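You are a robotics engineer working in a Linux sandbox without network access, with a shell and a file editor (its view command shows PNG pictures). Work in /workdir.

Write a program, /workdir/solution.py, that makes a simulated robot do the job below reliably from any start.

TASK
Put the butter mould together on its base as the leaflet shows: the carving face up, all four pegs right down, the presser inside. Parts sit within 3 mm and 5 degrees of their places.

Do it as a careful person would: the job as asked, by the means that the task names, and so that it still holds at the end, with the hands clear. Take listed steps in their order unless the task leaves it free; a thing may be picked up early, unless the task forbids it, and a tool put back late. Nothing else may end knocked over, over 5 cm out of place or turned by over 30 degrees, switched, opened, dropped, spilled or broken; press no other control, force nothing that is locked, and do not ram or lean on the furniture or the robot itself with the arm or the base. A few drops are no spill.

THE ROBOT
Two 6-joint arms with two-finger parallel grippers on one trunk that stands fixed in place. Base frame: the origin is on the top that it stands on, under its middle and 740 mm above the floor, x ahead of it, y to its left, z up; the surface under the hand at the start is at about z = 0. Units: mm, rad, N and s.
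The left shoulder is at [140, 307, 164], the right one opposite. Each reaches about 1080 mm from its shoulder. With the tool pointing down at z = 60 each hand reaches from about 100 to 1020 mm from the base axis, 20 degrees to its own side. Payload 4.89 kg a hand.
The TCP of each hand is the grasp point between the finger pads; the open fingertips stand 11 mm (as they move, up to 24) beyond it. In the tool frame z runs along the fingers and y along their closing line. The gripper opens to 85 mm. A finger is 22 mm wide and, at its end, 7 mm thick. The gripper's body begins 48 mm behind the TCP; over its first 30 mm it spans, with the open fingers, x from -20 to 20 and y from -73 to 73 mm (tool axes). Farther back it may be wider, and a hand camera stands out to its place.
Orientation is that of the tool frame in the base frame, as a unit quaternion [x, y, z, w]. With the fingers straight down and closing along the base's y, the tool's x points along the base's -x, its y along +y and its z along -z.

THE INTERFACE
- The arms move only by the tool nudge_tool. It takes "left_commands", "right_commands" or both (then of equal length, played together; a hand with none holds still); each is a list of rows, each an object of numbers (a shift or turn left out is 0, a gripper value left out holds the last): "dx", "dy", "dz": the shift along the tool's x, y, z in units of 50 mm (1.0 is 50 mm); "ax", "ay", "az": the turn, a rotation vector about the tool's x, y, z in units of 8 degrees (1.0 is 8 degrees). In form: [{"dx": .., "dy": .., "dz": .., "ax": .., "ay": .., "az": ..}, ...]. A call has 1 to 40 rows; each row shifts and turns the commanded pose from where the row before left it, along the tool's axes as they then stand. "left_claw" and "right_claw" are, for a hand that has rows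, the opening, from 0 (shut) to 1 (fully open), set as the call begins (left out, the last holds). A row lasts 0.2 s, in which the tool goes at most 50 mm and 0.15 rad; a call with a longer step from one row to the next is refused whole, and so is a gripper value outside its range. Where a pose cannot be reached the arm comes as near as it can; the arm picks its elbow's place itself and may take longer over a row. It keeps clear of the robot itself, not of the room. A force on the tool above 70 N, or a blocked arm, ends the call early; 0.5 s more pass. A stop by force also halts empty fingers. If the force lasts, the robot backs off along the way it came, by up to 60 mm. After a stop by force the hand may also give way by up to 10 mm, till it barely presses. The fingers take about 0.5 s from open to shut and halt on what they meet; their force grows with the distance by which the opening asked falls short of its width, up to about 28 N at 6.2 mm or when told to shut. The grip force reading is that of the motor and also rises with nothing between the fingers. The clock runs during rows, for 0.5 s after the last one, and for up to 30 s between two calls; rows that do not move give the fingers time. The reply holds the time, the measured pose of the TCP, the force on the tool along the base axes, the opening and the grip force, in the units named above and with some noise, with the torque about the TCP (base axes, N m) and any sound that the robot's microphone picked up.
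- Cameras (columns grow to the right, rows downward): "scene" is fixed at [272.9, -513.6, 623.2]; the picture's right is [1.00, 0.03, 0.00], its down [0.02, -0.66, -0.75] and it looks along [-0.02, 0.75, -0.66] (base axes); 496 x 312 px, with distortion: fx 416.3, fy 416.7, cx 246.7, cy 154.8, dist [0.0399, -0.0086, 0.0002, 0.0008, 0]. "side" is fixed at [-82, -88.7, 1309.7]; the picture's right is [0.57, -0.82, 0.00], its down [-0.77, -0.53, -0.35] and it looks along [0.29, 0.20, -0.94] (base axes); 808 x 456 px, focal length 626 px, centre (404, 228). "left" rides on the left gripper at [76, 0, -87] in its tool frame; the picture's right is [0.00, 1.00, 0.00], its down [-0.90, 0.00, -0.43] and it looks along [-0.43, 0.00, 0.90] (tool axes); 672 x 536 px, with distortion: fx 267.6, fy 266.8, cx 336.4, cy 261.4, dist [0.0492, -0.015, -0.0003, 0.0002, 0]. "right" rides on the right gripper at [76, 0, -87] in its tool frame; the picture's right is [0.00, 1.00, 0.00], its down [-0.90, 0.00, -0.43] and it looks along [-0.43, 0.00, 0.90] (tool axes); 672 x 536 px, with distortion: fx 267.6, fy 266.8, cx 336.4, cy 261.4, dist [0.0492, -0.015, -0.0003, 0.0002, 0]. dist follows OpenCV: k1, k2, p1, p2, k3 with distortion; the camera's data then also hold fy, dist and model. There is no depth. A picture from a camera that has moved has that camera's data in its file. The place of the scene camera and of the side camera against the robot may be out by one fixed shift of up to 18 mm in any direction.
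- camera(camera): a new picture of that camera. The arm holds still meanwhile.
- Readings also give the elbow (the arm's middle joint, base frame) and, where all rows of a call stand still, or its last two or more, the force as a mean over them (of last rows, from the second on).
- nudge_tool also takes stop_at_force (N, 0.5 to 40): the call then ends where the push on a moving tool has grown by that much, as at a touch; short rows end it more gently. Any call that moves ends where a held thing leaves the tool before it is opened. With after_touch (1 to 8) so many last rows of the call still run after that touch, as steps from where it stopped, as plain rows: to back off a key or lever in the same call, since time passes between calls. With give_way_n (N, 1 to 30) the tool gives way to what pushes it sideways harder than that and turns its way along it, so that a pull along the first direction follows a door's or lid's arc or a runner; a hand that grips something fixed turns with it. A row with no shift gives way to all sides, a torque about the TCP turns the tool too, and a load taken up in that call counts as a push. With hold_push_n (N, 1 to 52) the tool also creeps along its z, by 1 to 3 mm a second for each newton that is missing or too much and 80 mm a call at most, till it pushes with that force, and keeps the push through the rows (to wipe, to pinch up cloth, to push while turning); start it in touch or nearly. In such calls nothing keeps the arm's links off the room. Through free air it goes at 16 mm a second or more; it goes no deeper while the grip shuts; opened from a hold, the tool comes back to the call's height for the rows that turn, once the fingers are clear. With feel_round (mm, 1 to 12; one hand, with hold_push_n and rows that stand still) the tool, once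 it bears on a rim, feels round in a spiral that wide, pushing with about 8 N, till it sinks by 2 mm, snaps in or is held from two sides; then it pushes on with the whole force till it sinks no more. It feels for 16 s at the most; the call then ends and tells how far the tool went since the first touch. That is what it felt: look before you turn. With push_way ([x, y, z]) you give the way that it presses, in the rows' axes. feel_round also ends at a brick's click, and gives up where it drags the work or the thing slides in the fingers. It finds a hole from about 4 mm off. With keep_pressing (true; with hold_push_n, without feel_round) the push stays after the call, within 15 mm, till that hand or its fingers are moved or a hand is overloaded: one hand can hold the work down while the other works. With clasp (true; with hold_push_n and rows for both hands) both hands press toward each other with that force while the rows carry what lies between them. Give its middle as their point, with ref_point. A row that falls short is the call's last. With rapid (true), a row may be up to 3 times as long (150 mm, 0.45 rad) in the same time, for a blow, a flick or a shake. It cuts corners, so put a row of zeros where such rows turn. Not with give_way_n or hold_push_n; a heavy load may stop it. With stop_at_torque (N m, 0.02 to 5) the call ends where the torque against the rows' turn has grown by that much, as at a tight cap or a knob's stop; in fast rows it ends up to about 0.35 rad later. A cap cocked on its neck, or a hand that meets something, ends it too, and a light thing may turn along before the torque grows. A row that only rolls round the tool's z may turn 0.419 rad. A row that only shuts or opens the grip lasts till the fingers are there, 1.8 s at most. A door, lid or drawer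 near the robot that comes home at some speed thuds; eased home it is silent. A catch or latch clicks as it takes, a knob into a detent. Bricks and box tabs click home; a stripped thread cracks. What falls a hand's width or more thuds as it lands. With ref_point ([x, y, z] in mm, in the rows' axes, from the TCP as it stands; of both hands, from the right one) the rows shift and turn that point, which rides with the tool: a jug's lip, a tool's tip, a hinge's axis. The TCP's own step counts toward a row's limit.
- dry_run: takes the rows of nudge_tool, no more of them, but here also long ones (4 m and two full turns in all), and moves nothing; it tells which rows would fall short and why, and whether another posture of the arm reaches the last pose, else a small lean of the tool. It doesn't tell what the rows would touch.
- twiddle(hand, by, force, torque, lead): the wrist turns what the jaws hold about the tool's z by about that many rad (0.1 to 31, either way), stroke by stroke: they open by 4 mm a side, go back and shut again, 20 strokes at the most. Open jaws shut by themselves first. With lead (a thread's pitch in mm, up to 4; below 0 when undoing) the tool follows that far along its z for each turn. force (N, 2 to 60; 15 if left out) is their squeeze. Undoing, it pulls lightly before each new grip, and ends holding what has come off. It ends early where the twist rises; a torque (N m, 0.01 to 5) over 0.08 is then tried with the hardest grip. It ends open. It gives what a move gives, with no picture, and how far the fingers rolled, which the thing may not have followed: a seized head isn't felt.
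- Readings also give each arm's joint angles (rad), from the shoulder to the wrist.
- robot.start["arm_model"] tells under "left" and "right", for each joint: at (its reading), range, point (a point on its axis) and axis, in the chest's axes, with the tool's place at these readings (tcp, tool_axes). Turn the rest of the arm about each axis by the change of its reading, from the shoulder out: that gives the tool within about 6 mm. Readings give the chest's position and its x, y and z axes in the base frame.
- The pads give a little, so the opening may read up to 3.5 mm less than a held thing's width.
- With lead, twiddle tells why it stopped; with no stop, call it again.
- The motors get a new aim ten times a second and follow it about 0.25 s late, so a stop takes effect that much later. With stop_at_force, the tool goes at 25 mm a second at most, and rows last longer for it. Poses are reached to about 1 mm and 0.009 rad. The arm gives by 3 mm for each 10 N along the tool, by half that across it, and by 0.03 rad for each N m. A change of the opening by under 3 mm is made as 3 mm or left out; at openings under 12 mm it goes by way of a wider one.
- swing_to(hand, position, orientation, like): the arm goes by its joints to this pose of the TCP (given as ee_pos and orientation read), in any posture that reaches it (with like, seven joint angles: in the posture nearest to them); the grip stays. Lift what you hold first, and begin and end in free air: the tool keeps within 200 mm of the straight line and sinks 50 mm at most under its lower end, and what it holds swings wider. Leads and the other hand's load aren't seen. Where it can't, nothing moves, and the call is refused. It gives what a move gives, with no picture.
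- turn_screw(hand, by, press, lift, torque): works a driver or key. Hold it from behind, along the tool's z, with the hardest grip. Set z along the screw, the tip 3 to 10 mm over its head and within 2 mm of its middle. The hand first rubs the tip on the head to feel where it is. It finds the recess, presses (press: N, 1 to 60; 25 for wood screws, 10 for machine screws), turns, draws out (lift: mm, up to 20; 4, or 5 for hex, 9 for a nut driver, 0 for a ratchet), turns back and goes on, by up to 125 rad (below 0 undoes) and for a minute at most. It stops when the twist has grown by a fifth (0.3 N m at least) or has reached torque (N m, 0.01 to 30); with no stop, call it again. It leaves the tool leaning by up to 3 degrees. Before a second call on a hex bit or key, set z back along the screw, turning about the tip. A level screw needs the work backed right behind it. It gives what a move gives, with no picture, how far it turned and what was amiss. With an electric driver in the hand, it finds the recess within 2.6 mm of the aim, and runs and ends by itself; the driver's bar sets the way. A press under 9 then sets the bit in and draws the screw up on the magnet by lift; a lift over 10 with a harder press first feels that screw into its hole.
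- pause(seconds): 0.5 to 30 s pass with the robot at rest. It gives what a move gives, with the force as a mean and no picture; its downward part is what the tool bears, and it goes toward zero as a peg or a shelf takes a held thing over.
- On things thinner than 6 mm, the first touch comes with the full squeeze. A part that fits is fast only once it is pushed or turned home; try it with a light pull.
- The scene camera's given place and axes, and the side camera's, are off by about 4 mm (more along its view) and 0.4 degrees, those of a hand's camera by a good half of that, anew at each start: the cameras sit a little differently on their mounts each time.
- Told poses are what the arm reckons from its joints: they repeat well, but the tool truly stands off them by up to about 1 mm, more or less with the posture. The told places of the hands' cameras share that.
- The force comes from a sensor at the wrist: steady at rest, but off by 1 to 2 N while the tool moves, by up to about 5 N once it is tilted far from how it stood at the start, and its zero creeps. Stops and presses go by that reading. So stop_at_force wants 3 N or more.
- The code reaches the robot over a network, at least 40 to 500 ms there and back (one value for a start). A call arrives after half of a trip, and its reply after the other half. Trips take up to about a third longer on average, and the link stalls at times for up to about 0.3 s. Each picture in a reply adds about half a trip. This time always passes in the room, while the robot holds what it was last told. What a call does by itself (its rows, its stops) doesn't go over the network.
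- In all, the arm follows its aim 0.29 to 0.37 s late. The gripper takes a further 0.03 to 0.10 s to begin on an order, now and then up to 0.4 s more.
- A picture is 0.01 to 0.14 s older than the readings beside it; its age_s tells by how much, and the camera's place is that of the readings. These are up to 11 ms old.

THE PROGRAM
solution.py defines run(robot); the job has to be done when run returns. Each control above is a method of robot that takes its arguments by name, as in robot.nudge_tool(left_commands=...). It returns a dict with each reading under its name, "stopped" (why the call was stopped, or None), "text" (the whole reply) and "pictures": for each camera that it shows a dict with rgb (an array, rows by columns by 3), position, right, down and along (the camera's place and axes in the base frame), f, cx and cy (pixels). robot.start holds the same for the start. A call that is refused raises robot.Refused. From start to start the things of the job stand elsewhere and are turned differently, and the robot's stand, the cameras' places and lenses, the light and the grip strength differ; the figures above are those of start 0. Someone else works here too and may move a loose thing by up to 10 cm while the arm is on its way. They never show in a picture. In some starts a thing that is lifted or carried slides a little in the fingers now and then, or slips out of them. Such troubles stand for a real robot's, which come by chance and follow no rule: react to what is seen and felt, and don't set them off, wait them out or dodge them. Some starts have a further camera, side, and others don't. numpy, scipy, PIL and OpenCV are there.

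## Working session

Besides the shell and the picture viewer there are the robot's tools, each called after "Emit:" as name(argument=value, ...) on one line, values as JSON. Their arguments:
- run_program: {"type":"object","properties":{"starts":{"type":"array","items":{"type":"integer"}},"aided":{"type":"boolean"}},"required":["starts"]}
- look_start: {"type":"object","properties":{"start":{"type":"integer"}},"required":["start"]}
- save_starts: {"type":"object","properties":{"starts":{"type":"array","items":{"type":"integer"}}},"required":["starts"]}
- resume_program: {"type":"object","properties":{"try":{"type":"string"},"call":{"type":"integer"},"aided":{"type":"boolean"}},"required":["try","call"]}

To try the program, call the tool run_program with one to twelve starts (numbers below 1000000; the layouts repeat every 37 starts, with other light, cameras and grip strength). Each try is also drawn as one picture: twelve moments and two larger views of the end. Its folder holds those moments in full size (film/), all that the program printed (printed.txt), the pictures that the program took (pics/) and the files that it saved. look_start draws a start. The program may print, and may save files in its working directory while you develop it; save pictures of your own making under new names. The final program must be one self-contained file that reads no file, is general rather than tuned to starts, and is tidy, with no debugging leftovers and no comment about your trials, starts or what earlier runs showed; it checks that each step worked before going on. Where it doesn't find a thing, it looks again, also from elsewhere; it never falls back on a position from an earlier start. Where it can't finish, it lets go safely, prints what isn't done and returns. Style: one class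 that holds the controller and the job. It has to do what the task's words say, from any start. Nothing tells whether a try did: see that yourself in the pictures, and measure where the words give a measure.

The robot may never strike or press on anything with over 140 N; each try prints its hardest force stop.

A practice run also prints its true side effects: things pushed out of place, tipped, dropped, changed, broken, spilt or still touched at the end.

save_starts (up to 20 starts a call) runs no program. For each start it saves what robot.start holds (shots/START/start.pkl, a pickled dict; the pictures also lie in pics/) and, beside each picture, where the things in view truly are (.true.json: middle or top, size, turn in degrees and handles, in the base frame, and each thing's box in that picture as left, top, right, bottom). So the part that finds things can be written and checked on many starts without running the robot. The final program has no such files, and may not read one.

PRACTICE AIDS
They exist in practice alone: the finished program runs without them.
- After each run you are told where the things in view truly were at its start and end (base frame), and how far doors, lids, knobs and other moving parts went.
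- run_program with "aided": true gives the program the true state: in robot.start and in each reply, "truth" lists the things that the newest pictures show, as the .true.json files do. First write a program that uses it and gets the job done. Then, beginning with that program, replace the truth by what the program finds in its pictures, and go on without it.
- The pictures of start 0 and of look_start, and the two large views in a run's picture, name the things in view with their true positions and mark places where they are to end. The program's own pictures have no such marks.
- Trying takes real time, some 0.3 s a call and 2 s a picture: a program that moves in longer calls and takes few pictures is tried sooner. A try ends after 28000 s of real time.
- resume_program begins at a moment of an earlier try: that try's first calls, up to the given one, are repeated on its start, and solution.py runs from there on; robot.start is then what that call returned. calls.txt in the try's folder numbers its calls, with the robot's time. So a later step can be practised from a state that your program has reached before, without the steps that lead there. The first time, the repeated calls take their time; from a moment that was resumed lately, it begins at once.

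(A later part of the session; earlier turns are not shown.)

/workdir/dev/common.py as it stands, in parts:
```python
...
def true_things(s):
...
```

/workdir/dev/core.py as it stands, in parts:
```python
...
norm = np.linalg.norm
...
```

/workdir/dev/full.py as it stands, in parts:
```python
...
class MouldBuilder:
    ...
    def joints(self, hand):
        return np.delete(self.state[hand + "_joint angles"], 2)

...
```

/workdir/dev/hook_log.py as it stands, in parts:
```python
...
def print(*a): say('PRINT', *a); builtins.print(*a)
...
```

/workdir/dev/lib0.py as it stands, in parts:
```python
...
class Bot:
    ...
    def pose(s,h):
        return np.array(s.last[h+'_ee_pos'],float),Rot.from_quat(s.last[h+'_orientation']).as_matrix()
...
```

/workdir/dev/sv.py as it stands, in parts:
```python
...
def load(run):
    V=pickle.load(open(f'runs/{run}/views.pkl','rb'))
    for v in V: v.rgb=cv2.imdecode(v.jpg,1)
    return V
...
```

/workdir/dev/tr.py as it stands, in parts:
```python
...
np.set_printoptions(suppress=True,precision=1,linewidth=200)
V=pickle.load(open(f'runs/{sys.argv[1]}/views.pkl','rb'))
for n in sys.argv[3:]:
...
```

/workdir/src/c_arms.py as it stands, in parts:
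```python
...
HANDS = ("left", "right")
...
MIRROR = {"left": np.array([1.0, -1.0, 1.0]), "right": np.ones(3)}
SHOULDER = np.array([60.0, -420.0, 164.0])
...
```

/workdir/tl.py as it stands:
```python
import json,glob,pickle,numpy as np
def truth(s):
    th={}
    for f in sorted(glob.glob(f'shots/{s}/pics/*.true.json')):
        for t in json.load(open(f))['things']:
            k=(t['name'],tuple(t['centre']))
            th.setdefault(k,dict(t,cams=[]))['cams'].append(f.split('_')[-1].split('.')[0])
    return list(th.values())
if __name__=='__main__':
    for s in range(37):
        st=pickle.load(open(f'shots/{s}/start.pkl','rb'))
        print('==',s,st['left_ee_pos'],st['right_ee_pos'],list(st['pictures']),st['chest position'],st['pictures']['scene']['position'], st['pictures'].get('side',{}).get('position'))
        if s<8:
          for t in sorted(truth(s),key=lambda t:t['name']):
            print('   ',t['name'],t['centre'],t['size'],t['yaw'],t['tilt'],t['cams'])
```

```bash
cd /workdir; for r in 023_start7 023_start2 023_start15; do echo "=== $r"; grep -n -B9 -A1 "^PRINT" runs/$r/log.txt | grep -v "mould is put" | cut -c1-170 | head -48; grep -n "SEARCH" runs/$r/log.txt | tail -n +12 | cut -c1-140; done
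```

```text
=== 023_start7
73-  #38 t118.3 r rows13 {'stop_at': 5.0} pos [ 88.8 217.5  25. ] F [ 0.5 -0.1  0.1] w 69.3 g 0 
74-  #39 t120.1 r rows4 {'right_c': 0.0} pos [ 88.8 217.4  25.2] F [-0.1  0.  -0.5] w 58.8 g 43 
75-  #40 look v14
76-    fit v14 plate a0.80 n169 at [ 89.02 217.14   0.01] step [ 0.25  0.03  0.07 -0.02 -0.14  0.02]
77-  #41 t123.8 r rows13  pos [ 89.5 217.7 145.5] F [ 0.  -0.3 -1.6] w 58.8 g 44 
78-PUT right
79-TRAVEL right
80-  #42 t126.4 r rows12  pos [297.7  -1.3 145.4] F [ 0.1  0.3 -0.5] w 8.8 g 4 in row 11 (right hand): the held thing left the tool; the comm
81-      TEXT heard: thud
82:PRINT the plate slipped out of the right hand
83-REVIEW
--
262-    fit v45 base a0.96 n263 at [298.28  -0.24  -0.18] step [-0.1  -0.76  0.1   0.03  0.05 -0.39]
263-    SIGHT end board h 0.1 [ 0.04 -0.73 -0.09  0.09 -0.23  0.  ]
264-  #131 t343.5 l rows3  pos [314.   61.8  79.1] F [-0.1 -0.2  0.5] w 16.1 g 44 
265-  #132 t345.3 l rows4 {'left_cl': 0.27} pos [313.7  62.6  79.1] F [-0.3  0.   0.3] w 22.8 g 0 
266-  #133 t347.2 l rows6  pos [313.9  62.3 115. ] F [ 0.3  0.5 -0.5] w 22.8 g 0 
267-  #134 look v46
268-    fit v46 base a0.97 n299 at [298.19  -0.4   -0.31] step [-0.16  0.09 -0.13  0.04  0.05  0.  ]
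269-    fit v46 end board a0.65 n102 at [300.11  62.04  24.54] step [ 0.51 -0.62  3.09  0.21 -1.47  0.01]
270-    SEAT end board [0.82 4.3  1.49] False
271:PRINT the end board isn't seen to sit right
272-REVIEW
--
663-  #330 t752.9 l rows3  pos [260.6  64.  144.1] F [-0.8  1.   0.1] w 22.4 g 0 
664-FETCH peg
665-TAKE left peg w15 c0.0 tilt0
666-TRAVEL left
667-  #331 t760.0 l rows22  pos [ 392.7 -314.4  143.3] F [-0.5  0.4  0.1] w 22.4 g 0 
668-  #332 t761.6 l rows4 {'left_cl': 0.29} pos [ 392.8 -314.4  143.3] F [-0.5  0.1  0.2] w 25.5 g 0 
669-  #333 look v107
670-    fit v107 peg block a0.94 n155 at [ 376.12 -241.06    0.27] step [-0.06 -0.58 -0.68 -0.01  0.01 -0.09]
671-    fit v107 presser a0.06 n118 at [ 199.4  -409.72    0.91] step [-4.63 -0.71  0.    0.    0.   -1.7 ]
672:PRINT the presser isn't where it was
673-REVIEW
--
851-    refit peg a0.81 n275 at [261.75  63.89  52.28] step [-1.07  0.55 -2.81 -0.35 -0.24  0.  ]
852-    SEAT peg [ 0.76 -0.06  0.49] True
853-    refit peg a0.94 n274 at [337.54  62.93  52.16] step [-0.09 -0.22 -3.73 -1.28 -0.32  0.  ]
854-    SEAT peg [ 1.25 -0.19  1.08] True
855-   took 2 s missing [] undone [] wall 693.0
856-PARK left
857-  #409 t943.1 l rows4  pos [230.2 404.7 696.6] F [0.  0.3 0. ] w 25.5 g 0 
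858-PARK right
859-  #410 t949.7 r rows29  pos [ 232.8 -404.4  696. ] F [ 0.3 -0.1 -1. ] w 38.8 g 0 
116:    SEARCH plate a0.58 m0.98 at [297.49  -1.34  26.81] up [ 0.    0.03 -1.  ]
173:    SEARCH plate a0.91 m1.31 at [297.18   4.03  27.93] up [ 0.01 -0.04  1.  ]
310:    SEARCH presser a0.33 m0.73 at [297.71  -2.34  73.02] up [0.   0.01 1.  ]
369:    SEARCH presser a0.78 m1.24 at [ 199.97 -405.     42.9 ] up [0. 0. 1.]
718:    SEARCH presser a0.86 m1.32 at [  63.89 -564.4    42.15] up [ 0. -0.  1.]
=== 023_start2
492-FETCH presser
493-TAKE left presser w32 c0.0 tilt0
494-TRAVEL left
495-  #259 t573.0 r rows29  pos [   2.5 -582.9  698.1] F [-0.4 -0.3  0.4] w 22.8 g 0 
496-  #260 t579.4 l rows28  pos [  82.6 -246.7  142.7] F [ 0.2 -0.1  0.2] w 22.4 g 0 
497-  #261 t581.3 l rows4 {'left_cl': 0.49} pos [  82.6 -246.7  142.7] F [ 0.3 -0.3 -0.1] w 42.2 g 0 
498-  #262 look v75
499-    fit v75 presser a0.06 n189 at [  84.1  -247.24    0.19] step [-0.55 -0.57  0.03 -0.   -0.01  0.34]
500-    RIVAL presser a0.06->0.12 n183 [ 0.92  6.64 -0.06 -0.01  0.01 -5.53]
501:PRINT the presser isn't where it was
502-REVIEW
--
634-    refit peg a0.91 n203 at [113.31 -52.54  53.3 ] step [-0.36  0.04  1.14 -0.1  -0.04 -0.  ]
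635-    SEAT peg [0.26 0.38 0.08] True
636-    refit peg a0.81 n222 at [188.39 -67.61  53.12] step [-0.15 -0.01 -0.83 -0.32  0.02  0.  ]
637-    SEAT peg [ 0.89 -0.12  0.76] True
638-   took 2 s missing [] undone [] wall 753.0
639-PARK left
640-  #307 t711.6 l rows23  pos [231.4 403.6 696.2] F [-0.8  0.  -0.6] w 39.3 g 0 
641-PARK right
642-  #308 t716.8 r rows21  pos [ 232.2 -403.9  696.2] F [-0.5 -0.1  0.3] w 22.8 g 0 
546:    SEARCH presser a0.85 m1.32 at [ 127.32 -256.21   41.64] up [0. 0. 1.]
=== 023_start15
65-  #33 t101.9 r rows4 {'right_c': 0.81} pos [170.5 254.5 143. ] F [ 0.  -0.1  0.3] w 69.1 g 0 
66-  #34 look v12
67-    fit v12 side board a0.00 n0 at [293.31  94.26   0.85] step [-0.  0.  0. -0.  0. -0.]
68-    fit v12 side board a0.88 n142 at [337.02 188.05   0.85] step [-0.04 -0.35 -0.35  0.08 -0.05 -0.11]
69-    fit v12 plate a0.87 n177 at [168.51 254.58   0.79] step [ 0.45  0.43  0.14 -0.   -0.02 -0.08]
70-  #35 t104.4 r rows7  pos [169.6 254.9  61.9] F [-0.8  0.5 -0.1] w 69.1 g 0 
71-  #36 look v13
72-    fit v13 plate a0.04 n184 at [167.16 257.43   0.8 ] step [ 3.15 -0.09  0.02  0.    0.   -0.95]
73-    RIVAL plate a0.04->0.18 n185 [ 2.67 -3.41 -0.01 -0.   -0.    0.32]
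74:PRINT the plate isn't where it was
75-REVIEW
--
739-    refit peg a0.91 n222 at [254.28 -64.77  52.85] step [-0.38 -0.99  0.5  -0.32  0.34 -0.  ]
740-    SEAT peg [ 0.79 -0.16  0.62] True
741-    refit peg a0.94 n170 at [121.9   -1.44  52.93] step [-0.58  0.98  1.46  0.5  -0.15 -0.  ]
742-    SEAT peg [1.   0.2  0.86] True
743-   took 2 s missing [] undone [] wall 699.0
744-PARK left
745-  #364 t801.1 l rows22  pos [231.5 403.7 696.9] F [0.9 0.3 0.1] w 39.7 g 0 
746-PARK right
747-  #365 t803.9 r rows10  pos [ 232.3 -405.   696.8] F [-0.4 -0.6 -0.5] w 22.7 g 0 
119:    SEARCH peg block a0.48 m0.71 at [517.54 533.61  18.  ] up [0. 0. 1.]
120:    SEARCH plate a0.92 m1.37 at [220.02 296.89   8.7 ] up [ 0. -0.  1.]
177:    SEARCH peg block a0.91 m1.33 at [ 296.49 -255.69   18.04] up [-0. -0.  1.]
```

```bash
cd /workdir; cat > dev/moves.py <<'E'
"""moves.py RUN name: how the truth of a thing changed over the logged views"""
import sys; sys.path[:0]=['.','dev']
from core import *
import pickle
V=pickle.load(open(f'runs/{sys.argv[1]}/views.pkl','rb'))
for name in sys.argv[2].split(','):
    last=None
    for v in V:
        cur=sorted((np.round(t['centre']).astype(int).tolist(),t.get('yaw'),t.get('tilt')) for t in v.truth if t['name']==name)
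        if cur and (last is None or len(cur)!=len(last) or max(norm(np.subtract(a[0],b[0])) for a,b in zip(cur,last))>2.5): print(name,'v',v.n,'#',v.call,cur); last=cur
E
python dev/moves.py 023_start7 "presser,peg block"; python dev/moves.py 023_start15 "peg block";  python - <<'E'
import pickle,sys
sys.path[:0]=['.','dev']
from core import *
V=pickle.load(open('/workdir/runs/023_start7/views.pkl','rb'))
print([t['name'] for t in V[5].truth]); print(V[5].truth[0])
E
sed -n 96,120p runs/023_start15/log.txt | cut -c1-150; sed -n 296,312p runs/023_start7/log.txt | cut -c1-150
```

```text
peg block v 6 # 20 [([376, -240, 18], -78.0, 0)]
peg block v 6 # 20 [([296, -256, 18], -79.0, 0)]
['mould base', 'carved plate', 'end board', 'side board', 'end board', 'side board', 'corner peg', 'corner peg', 'corner peg', 'corner peg', 'butter presser']
{'name': 'mould base', 'centre': [298.0, 0.0, 13.0], 'size': [200.0, 140.0, 26.0], 'yaw': -91.0, 'tilt': 0, 'foot_top_z': [0.0, 26.0]}
  #48 look v17
TRAVEL right
TRAVEL left
TRAVEL right
TRAVEL left
  #49 t140.5 r rows33  pos [ 231.7 -405.2  696.5] F [ 0.3 -0.3 -0.6] w 73.3 g 0 
  #50 t146.8 l rows27  pos [244.5 472.9 329.8] F [ 0.5 -0.1  0.7] w 85.1 g 0 
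  #51 look v18
STOCK views [14, 15, 16, 17, 18]
    refit base a0.89 n1376 at [187.87 -31.93  13.41] step [-0.24 -0.04 -0.09  0.03 -0.06  0.03]
    RIVAL peg block a0.60->0.58 n104 [-0.45 -5.54 -0.02  0.    0.01 -3.22]
    refit peg block a0.58 n104 at [ 301.14 -255.72   17.98] step [-0.84 -4.6   0.05  0.01  0.   -3.67]
    refit presser a0.00 n0 at [ 230.68 -436.24   41.07] step [ 0. -0.  0. -0. -0. -0.]
    RIVAL plate a0.12->0.22 n857 [13.71 -6.82  1.97 -0.   -0.01  0.  ]
    refit plate a0.22 n857 at [167.25 271.39   8.42] step [15.54 -6.54  0.63  0.03 -0.   -0.66]
    refit side board a0.94 n651 at [292.97  93.99  28.31] step [ 0.27  0.2  -0.04  0.07 -0.05 -0.11]
    refit side board a0.95 n726 at [336.8  188.6   28.87] step [-0.11  0.35  0.17 -0.05 -0.02  0.09]
    refit end board a0.88 n438 at [446.24 -86.96  28.06] step [-0.31  0.22 -0.15  0.06  0.01 -0.17]
    refit end board a0.87 n122 at [ 405.97 -380.89   27.53] step [-0.2   0.23 -0.2   0.01  0.04  0.25]
    refit peg a0.00 n0 at [ 291.6  -231.26   49.1 ] step [ 0. -0.  0.  0.  0. -0.]
    refit peg a0.00 n19 at [ 282.07 -178.97   49.  ] step [ 3.13 -0.4  -0.02 -0.   -0.    0.  ]
    refit peg a0.00 n0 at [ 301.   -280.41   48.91] step [0. 0. 0. 0. 0. 0.]
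    refit peg a0.00 n8 at [ 310.44 -329.54   48.54] step [ 0.  0.  0. -0.  0. -0.]
    SEARCH peg block a0.48 m0.71 at [517.54 533.61  18.  ] up [0. 0. 1.]
    SEARCH plate a0.92 m1.37 at [220.02 296.89   8.7 ] up [ 0. -0.  1.]
    refit base a0.92 n2341 at [297.57  -1.21  11.9 ] step [-0.9   0.66 -0.8  -0.05  0.13  0.01]
    refit peg block a0.90 n599 at [ 375.32 -241.69   18.38] step [-0.49  0.38 -0.46  0.1   0.06  0.06]
    refit presser a0.58 n142 at [ 198.69 -405.4    43.25] step [-0.79  1.04  0.12 -0.02 -0.02 -0.27]
    refit plate a0.93 n903 at [297.48  -1.51  24.08] step [-0.96 -0.02 -0.39 -0.3   0.17 -0.  ]
    SEAT plate [0.43 0.43 0.28] True
    refit side board a0.84 n701 at [326.1  224.53  25.41] step [ 1.15 -0.03 -1.43 -0.04 -0.21 -0.23]
    refit side board a0.84 n577 at [480.24 146.99  24.33] step [ 0.47 -0.91 -3.05  0.    0.05  0.14]
    refit end board a0.78 n1002 at [299.05  61.61  48.58] step [-0.72 -0.46 -3.45 -0.01  0.33  0.06]
    SEAT end board [0.67 1.48 1.14] True
    refit end board a0.90 n381 at [  82.6  -126.23   27.78] step [-1.42  0.15 -1.13 -0.05  0.   -0.07]
    refit peg a0.83 n279 at [ 359.56 -168.22   49.44] step [-0.14  0.19 -0.05  0.01 -0.   -0.02]
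    refit peg a0.89 n236 at [ 370.35 -216.73   49.82] step [ 0.11 -0.14  0.05  0.01 -0.   -0.03]
    refit peg a0.85 n245 at [ 380.89 -265.28   50.  ] step [ 0.53 -0.09 -0.38  0.01  0.01 -0.05]
    refit peg a0.60 n259 at [ 391.42 -314.2    49.91] step [ 0.22  0.13 -0.53  0.01  0.01 -0.08]
    SEARCH presser a0.33 m0.73 at [297.71  -2.34  73.02] up [0.   0.01 1.  ]
   took 4 s missing ['presser'] undone ['end board', 'side board', 'peg', 'presser'] wall 693.0
SURVEY
```

```bash
cd /workdir; python dev/moves.py 023_start7 "butter presser"; python dev/moves.py 023_start2 "butter presser"; grep -n -E "^(TAKE|PUT|PARK|REVIEW|SURVEY|ROUND)|look v(6[0-9]|7[0-9]|8[0-9]|9[0-9]|10[0-9])$" runs/023_start7/log.txt | sed -n '1,200p' | awk -F: '$1>360' | cut -d: -f2- | tr '\n' ';' | cut -c1-1500
```

```text
butter presser v 0 # 6 [([200, -404, 42], -106.0, 0)]
butter presser v 65 # 182 [([195, -464, 42], -127.0, 0)]
butter presser v 108 # 336 [([64, -564, 42], 170.0, 0)]
butter presser v 124 # 383 [([298, -1, 162], 91.0, 2)]
butter presser v 125 # 385 [([297, -1, 140], 90.0, 2)]
butter presser v 126 # 392 [([298, 0, 74], 90.0, 0)]
butter presser v 0 # 6 [([85, -247, 42], 13.0, 0)]
butter presser v 26 # 87 [([128, -256, 42], 12.0, 0)]
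butter presser v 83 # 284 [([163, 2, 162], 79.0, 0)]
butter presser v 84 # 286 [([162, 2, 139], 79.0, 1)]
butter presser v 85 # 293 [([163, 2, 74], 79.0, 0)]
TAKE left end board w16 c0.0 tilt0;  #182 look v65;  #184 look v66;  #188 look v67;PUT left;  #191 look v68;  #193 look v69;  #201 look v70;  #205 look v71;TAKE left side board w16 c2.0 tilt0;  #209 look v72;  #211 look v73;  #215 look v74;PUT left;  #218 look v75;  #220 look v76;  #229 look v77;  #232 look v78;TAKE left side board w16 c2.0 tilt0;  #236 look v79;  #238 look v80;  #242 look v81;PUT left;  #245 look v82;  #247 look v83;  #256 look v84;  #259 look v85;TAKE left peg w15 c0.0 tilt0;  #263 look v86;  #265 look v87;  #269 look v88;PUT left;  #272 look v89;  #274 look v90;  #279 look v91;  #282 look v92;TAKE left peg w15 c0.0 tilt0;  #286 look v93;  #288 look v94;  #292 look v95;PUT left;  #296 look v96;  #298 look v97;  #303 look v98;  #306 look v99;TAKE left peg w15 c0.0 tilt0;  #310 look v100;  #312 look v101;  #316 look v102;PUT left;  #319 look v103;  #321 look v104;  #326 look v105;  #329 look v106;TAKE left peg w15 c0.0 tilt0;  #333 look v107;REVIEW;ROUND [ 199.97 -405.     42.9 ];  #336 look v108;  #338 look v109;TAKE right peg w15 c0.0 tilt0;PUT right;TAKE right presser w32 c0.0 tilt30;PUT right;REVIEW;ROUND [299.18  -0.31  12.61];PARK left;PARK right;
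```

```bash
cd /workdir; python - <<'E'
import pickle,sys
sys.path[:0]=['.','dev']
from core import *
V=pickle.load(open('/workdir/runs/023_start7/views.pkl','rb'))
print([(v.n,v.call,[t['centre'][:2] for t in v.truth if 'presser' in t['name']]) for v in V[55:112] if any('presser' in t['name'] for t in v.truth)])
E
awk '/look v64$/,/look v65$/' runs/023_start7/log.txt | grep -v -E "refit|SEAT" | cut -c1-170;  awk '/look v107$/,/look v109$/' runs/023_start7/log.txt | cut -c1-170; ls runs/023_start7/film; cat runs/023_start7/printed.txt
```

```text
[(55, 157, [[200.0, -404.0]]), (56, 159, [[200.0, -404.0]]), (57, 161, [[200.0, -404.0]]), (58, 163, [[200.0, -404.0]]), (59, 167, [[200.0, -404.0]]), (60, 169, [[200.0, -404.0]]), (61, 171, [[200.0, -404.0]]), (62, 173, [[200.0, -404.0]]), (63, 175, [[200.0, -404.0]]), (64, 177, [[200.0, -404.0]]), (65, 182, [[195.0, -464.0]]), (66, 184, [[195.0, -464.0]]), (67, 188, [[195.0, -464.0]]), (68, 191, [[195.0, -464.0]]), (69, 193, [[195.0, -464.0]]), (70, 201, [[195.0, -464.0]]), (71, 205, [[195.0, -464.0]]), (72, 209, [[195.0, -464.0]]), (73, 211, [[195.0, -464.0]]), (74, 215, [[195.0, -464.0]]), (75, 218, [[195.0, -464.0]]), (76, 220, [[195.0, -464.0]]), (77, 229, [[195.0, -464.0]]), (78, 232, [[195.0, -464.0]]), (79, 236, [[195.0, -464.0]]), (80, 238, [[195.0, -464.0]]), (81, 242, [[195.0, -464.0]]), (82, 245, [[195.0, -464.0]]), (83, 247, [[195.0, -464.0]]), (84, 256, [[195.0, -464.0]]), (85, 259, [[195.0, -464.0]]), (86, 263, [[195.0, -464.0]]), (87, 265, [[195.0, -464.0]]), (88, 269, [[195.0, -464.0]]), (89, 272, [[195.0, -464.0]]), (90, 274, [[195.0, -464.0]]), (91, 279, [[195.0, -464.0]]), (92, 282, [[195.0, -464.0]]), (93, 286, [[195.0, -464.0]]), (94, 288, [[195.0, -464.0]]), (95, 292, [[195.0, -464.0]]), (96, 296, [[195.0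, -464.0]]), (97, 298, [[195.0, -464.0]]), (98, 303, [[195.0, -464.0]]), (99, 306, [[195.0, -464.0]]), (100, 310, [[195.0, -464.0]]), (101, 312, [[195.0, -464.0]]), (102, 316, [[195.0, -464.0]]), (103, 319, [[195.0, -464.0]]), (104, 321, [[195.0, -464.0]]), (105, 326, [[195.0, -464.0]]), (106, 329, [[195.0, -464.0]]), (107, 333, [[195.0, -464.0]]), (108, 336, [[64.0, -564.0]]), (109, 338, [[64.0, -564.0]]), (110, 341, [[64.0, -564.0]]), (111, 343, [[64.0, -564.0]])]
  #177 look v64
STOCK views [53, 54, 55, 56, 57, 58, 59, 60, 61, 62, 63, 64]
    SEARCH presser a0.78 m1.24 at [ 199.97 -405.     42.9 ] up [0. 0. 1.]
   took 5 s missing [] undone ['end board', 'side board', 'peg', 'presser'] wall 693.0
FETCH end board
TAKE left end board w16 c0.0 tilt0
TRAVEL left
  #178 t471.8 r rows40  pos [ 196.1 -528.7  695.2] F [ 0.   0.3 -0.2] w 85.0 g 0 
      TEXT the right upper arm leant on something, up to 10 N
  #179 t473.4 r rows4  pos [ 194.7 -528.6  696.1] F [ 0.2  0.2 -0.7] w 85.0 g 0 
      TEXT the right upper arm leant on something, up to 10 N
  #180 t480.6 l rows32  pos [  85.1 -126.1  142.7] F [ 0.3 -0.2  0.4] w 85.0 g 0 
  #181 t482.6 l rows4 {'left_cl': 0.31} pos [  85.1 -126.1  142.7] F [ 0.3 -0.1  0.3] w 26.2 g 0 
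  #182 look v65
  #333 look v107
    fit v107 peg block a0.94 n155 at [ 376.12 -241.06    0.27] step [-0.06 -0.58 -0.68 -0.01  0.01 -0.09]
    fit v107 presser a0.06 n118 at [ 199.4  -409.72    0.91] step [-4.63 -0.71  0.    0.    0.   -1.7 ]
PRINT the presser isn't where it was
REVIEW
ROUND [ 199.97 -405.     42.9 ]
TRAVEL left
  #334 t765.8 r rows15  pos [   1.7 -582.1  695.8] F [ 0.2  0.  -0.7] w 85.0 g 0 
      TEXT the right upper arm leant on something, up to 10 N
  #335 t771.4 l rows24  pos [ 161.6 -262.   210.2] F [ 0.   0.3 -0.1] w 25.5 g 0 
      TEXT the right upper arm leant on something, up to 7 N
  #336 look v108
TRAVEL left
TRAVEL right
TRAVEL left
  #337 t775.9 l rows16  pos [ -25.7 -357.3  329.7] F [-0.1  0.3  0.3] w 25.5 g 0 
      TEXT the right upper arm leant on something, up to 5 N
  #338 look v109
00_0s.png
01_29s.png
02_63s.png
03_126s.png
04_168s.png
05_216s.png
06_281s.png
07_354s.png
08_441s.png
09_616s.png
10_771s.png
11_950s.png
the plate slipped out of the right hand
the end board isn't seen to sit right
the presser isn't where it was
The mould is put together.
```

View /workdir/runs/023_start7/film.png

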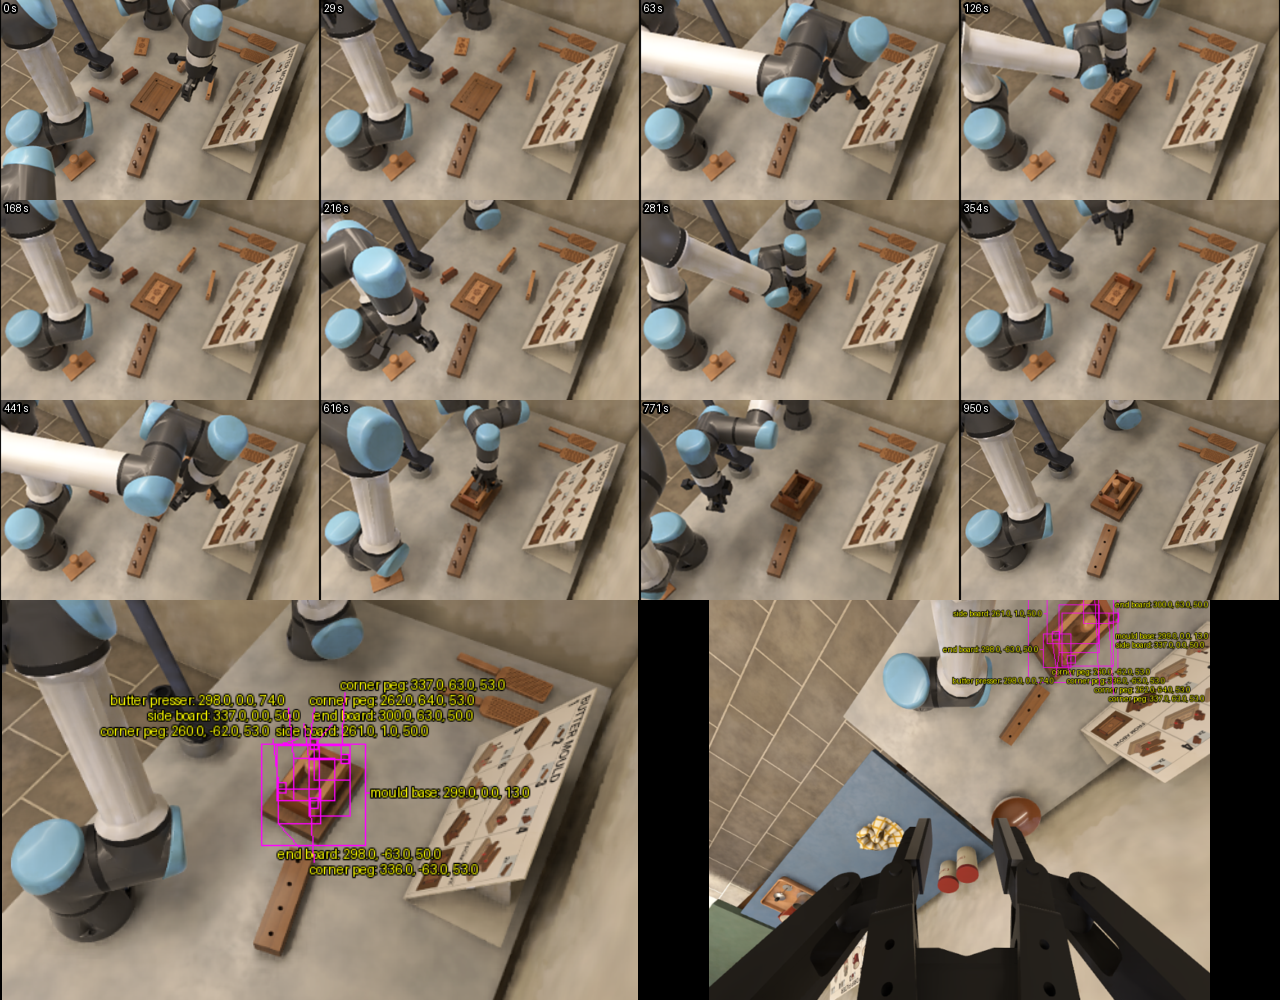

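```bash
cd /workdir; grep -l "leant" runs/*/log.txt runs/*/printed.txt 2>/dev/null; cat dev/common.py; cat dev/t9.py; ls shots | tr '\n' ' '
```

```text
runs/023_start2/log.txt
runs/023_start7/log.txt
import sys,pickle,time,glob,re; sys.path[:0]=['.','dev']
from core import *
from tl import truth
np.set_printoptions(suppress=True,linewidth=200,precision=2)
NAMES={'mould base':'base','carved plate':'plate','end board':'end board','side board':'side board','corner peg':'peg','butter presser':'presser','peg block':'peg block','leaflet':'leaflet'}
def true_things(s):
    out=[]
    for t in truth(s%37):
        if t['name'] in NAMES:
            T=flat_pose(*t['centre'][:2],t['foot_top_z'][0],np.radians(t['yaw']))
            if t['name']=='leaflet': T=T@flat_pose(0,-96.5)
            out.append(Record(kind=NAMES[t['name']],pose=T))
    if not any(t.kind=='peg block' for t in out):
        P=[t.pose for t in out if t.kind=='peg']; c=np.mean([p[:2,3] for p in P],0); out.append(Record(kind='peg block',pose=flat_pose(*c,0,yaw_of(P[0]))))
    return out
def err(T,kind,TT):
    return min((round(float(norm(T[:2,3]-t.pose[:2,3])),1),round(float((np.degrees(yaw_of(T)-yaw_of(t.pose))+90)%180-90),1)) for t in TT if t.kind==kind)
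def surveys(pat='runs/0[01][09]_*/views.pkl'):
    for f in sorted(glob.glob(pat)):
        yield int(re.search(r'start(\d+)',f).group(1)),[prepare(v) for v in pickle.load(open(f,'rb'))]
from common import *
def room(s):
    b=[t for t in truth(s) if 'basin' in t['name']][0]
    return [box((690,900),2000,2000),box(2000,(max(595,b['centre'][1]+1210),2000),2000),box(2000,2000,(-50,0)),BRACKET]
J={h:PARKS[0] for h in HANDS}
if __name__=='__main__':
  t0=time.time()
  for k in('plate','end board','side board','peg','presser'): print(k,len(grasps(k)),end=' ')
  print(time.time()-t0)
  for s in [int(a) for a in sys.argv[1:]] or range(37):
    TT=true_things(s); base=[t for t in TT if t.kind=='base'][0]; o=[]; t0=time.time(); R=room(s)
    for kind in('plate','end board','side board','peg','presser'):
        free=[base.pose@f for f in seats(kind)]
        for th in sorted([t for t in TT if t.kind==kind],key=lambda t:norm((t.pose-base.pose)[:3,3])):
            boxes=R+solid_of([t for t in TT if t is not th])
            b=best_take(kind,th.pose,J,boxes,lambda h,g,j,l:best_leave(h,kind,g,j,free,boxes,l))
            if b:
                g=b.grasp; l=best_leave(b.hand,kind,g,solve_arm(b.hand,th.pose@g.tool),free,boxes)
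                c=g.cost+40*tilt(g.tool)
                o.append(f'{b.hand[0]}'+(f'[{kind[:3]} c{g.cost:.0f} w{g.width} p{np.degrees(tilt(g.tool)):.0f}]' if c>2 else '')); th.pose=l.pose
                free=[f for f in free if norm((f-l.pose)[:3,3])>5]
            else:
                pk=best_take(kind,th.pose,J,boxes,lambda *a:Record(cost=0))
                o.append(f'<{kind} NONE {th.pose[:2,3]} {pk and (pk.hand,pk.grasp.cost,tilt(pk.grasp.tool))}>'); th.pose=free.pop(0)
    print(s,' '.join(o),'%.1f'%(time.time()-t0))
0 1 10 11 12 13 14 15 16 17 18 19 2 20 21 22 23 24 25 26 27 28 29 3 30 31 32 33 34 35 36 4 5 6 7 8 9 
```

```bash
cd /workdir; grep -B1 "leant" runs/023_start2/log.txt | cut -c1-130; cat > dev/t30.py <<'E'
from common import *
H={'base':26,'plate':14,'end board':55,'side board':55,'peg':89,'presser':84,'peg block':36}
for s in range(37):
    o=[]
    for t in true_things(s):
        if t.kind not in H or H[t.kind]<50: continue
        for h in HANDS:
            p=t.pose[:3,3]*MIRROR[h]-SHOULDER
            r=norm(p[:2])
            if r<270: o.append(f'{t.kind}/{h[0]} r{r:.0f} b{np.degrees(np.arctan2(p[1],p[0])):.0f}')
    if o: print(s,'; '.join(o))
E
cd dev; cd ..; PYTHONPATH=dev python dev/t30.py; head -c 600 runs/023_start7/calls.txt
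```

```text
  #83 t224.8 r rows38  pos [ 232.3 -404.2  696.2] F [ 0.   0.3 -0.2] w 22.8 g 0 
      TEXT the right upper arm leant on something, up to 11 N
1 1.7 s nudge_tool
2 3.3 s nudge_tool
3 4.9 s nudge_tool
4 8.9 s nudge_tool
5 14.5 s nudge_tool
6 14.7 s camera
7 18.1 s nudge_tool
8 18.2 s camera
9 22.8 s nudge_tool
10 22.9 s camera
11 29.5 s nudge_tool
12 29.7 s camera
13 32.6 s nudge_tool
14 32.8 s camera
15 38.9 s nudge_tool
16 39.1 s camera
17 40.8 s nudge_tool
18 48.8 s nudge_tool
19 54.6 s nudge_tool
20 54.8 s camera
21 58.1 s nudge_tool
22 58.3 s camera
23 62.9 s nudge_tool
24 63.0 s camera
25 69.6 s nudge_tool
26 69.8 s camera
27 72.8 s nudge_tool
28 72.9 s camera
29 79.1 s nudge_tool
30 79.2 s camera
31 104.7 s nudge_tool
32 108.9 Traceback (most recent call last):
  File "/workdir/dev/t30.py", line 1, in <module>
    from common import *
  File "/workdir/dev/common.py", line 2, in <module>
    from core import *
  File "/workdir/dev/core.py", line 10, in <module>
    import cv2
ModuleNotFoundError: No module named 'cv2'
```

```bash
cd /workdir; python dev/t30.py
```

```text
0 side board/l r217 b5; end board/l r183 b73
1 side board/l r194 b10
2 presser/r r175 b82
3 side board/l r210 b58
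4 side board/l r253 b20; side board/l r266 b-10
5 side board/l r205 b-5; end board/l r252 b48
7 presser/r r141 b7
8 side board/l r174 b30
9 side board/l r219 b88; side board/l r240 b58; presser/r r262 b55
11 presser/r r162 b-7
12 end board/r r257 b16; side board/l r146 b9
14 side board/l r213 b-27; presser/r r194 b64
15 peg/r r266 b20; presser/r r171 b-5
16 presser/r r262 b66
17 side board/l r216 b80
18 side board/l r210 b91
20 end board/l r221 b70; presser/r r225 b73
21 side board/l r217 b75; presser/r r165 b-6
22 side board/l r185 b66; presser/r r156 b21
23 side board/l r152 b57; side board/l r214 b-4; presser/r r177 b30
25 side board/l r182 b-30
26 presser/r r253 b55
27 side board/l r240 b-24; presser/r r254 b61
29 presser/r r241 b54
30 presser/r r219 b43
31 end board/r r194 b91; end board/r r220 b62
32 side board/l r261 b32
34 side board/l r164 b72; side board/l r268 b-23
35 side board/l r256 b23; presser/r r173 b26
```

```bash
cd /workdir; cat > dev/t31.py <<'E'
from common import *
for r in ['023_start2','023_start7','023_start23']:
    V=pickle.load(open(f'runs/{r}/views.pkl','rb'))
    print(r); last=None
    for v in V[:30] if r!='023_start7' else V[:13]:
        j=v.joints['right']
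        if last is None or abs(j-last).max()>0.1: print('  v',v.n,'bearing %.0f lift %.2f'%(np.degrees(j[0])+90,j[1]),end=';')
        last=j
    print()
E
python dev/t31.py; python - <<'E'
import pickle
s=pickle.load(open('/workdir/shots/2/start.pkl','rb'))
print(s['arm_model']['right'])
E
```

```text
023_start2
  v 0 bearing 45 lift -0.30;  v 6 bearing 70 lift -0.59;  v 7 bearing 126 lift -0.14;  v 8 bearing 104 lift 0.10;  v 9 bearing 128 lift -0.41;  v 10 bearing 82 lift -0.47;  v 11 bearing 142 lift -0.29;  v 12 bearing 158 lift 0.56;  v 13 bearing 158 lift 0.64;  v 15 bearing 152 lift 0.16;  v 16 bearing 152 lift 0.27;  v 19 bearing 133 lift 0.08;  v 20 bearing 133 lift 0.16;  v 22 bearing 151 lift 0.06;  v 23 bearing 151 lift 0.15;  v 25 bearing 151 lift 0.14;  v 26 bearing 45 lift -0.30;
023_start7
  v 0 bearing 44 lift -0.30;  v 6 bearing 70 lift -0.59;  v 7 bearing 126 lift -0.14;  v 8 bearing 104 lift 0.10;  v 9 bearing 127 lift -0.41;  v 10 bearing 82 lift -0.46;  v 11 bearing 142 lift -0.29;  v 12 bearing 165 lift 0.41;
023_start23
  v 0 bearing 44 lift -0.30;  v 6 bearing 70 lift -0.59;  v 7 bearing 126 lift -0.14;  v 8 bearing 104 lift 0.10;  v 9 bearing 127 lift -0.42;  v 10 bearing 82 lift -0.46;  v 11 bearing 142 lift -0.29;  v 12 bearing 153 lift 0.00;  v 13 bearing 153 lift 0.15;  v 14 bearing 153 lift 0.23;  v 15 bearing 138 lift 0.30;  v 16 bearing 138 lift 0.40;  v 19 bearing 44 lift -0.30;
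{'at': [-0.45832, 0.05864, 0.0, 1.74498, 1.80397, 1.57149, -0.45972], 'range': [[-2.96706, 2.96706], [-1.65806, 1.95477], [0.0, 0.0], [0.03491, 2.86234], [-1.15192, 4.76475], [-2.96706, 2.96706], [-3.05433, 3.05433]], 'point': [[60.0, -420.0, 0.0], [121.1, -296.2, 0.0], [121.1, -296.2, 0.0], [85.4, -424.7, 424.3], [427.5, -593.5, 333.8], [483.7, -479.6, 333.8], [573.3, -524.0, 233.9]], 'axis': [[0.0, 0.0, 1.0], [0.4425, 0.8968, 0.0], [0.0, 0.0, 0.0], [0.4425, 0.8968, 0.0], [-0.4425, -0.8968, 0.0], [-0.8968, 0.4425, -0.0004], [0.0, -0.0008, -1.0]], 'slides': [False, False, False, False, False, False, False], 'tcp': [573.3, -524.1, 91.8], 'tool_axes': [[-1.0, -0.0013, 0.0], [-0.0013, 1.0, -0.0008], [0.0, -0.0008, -1.0]]}
```

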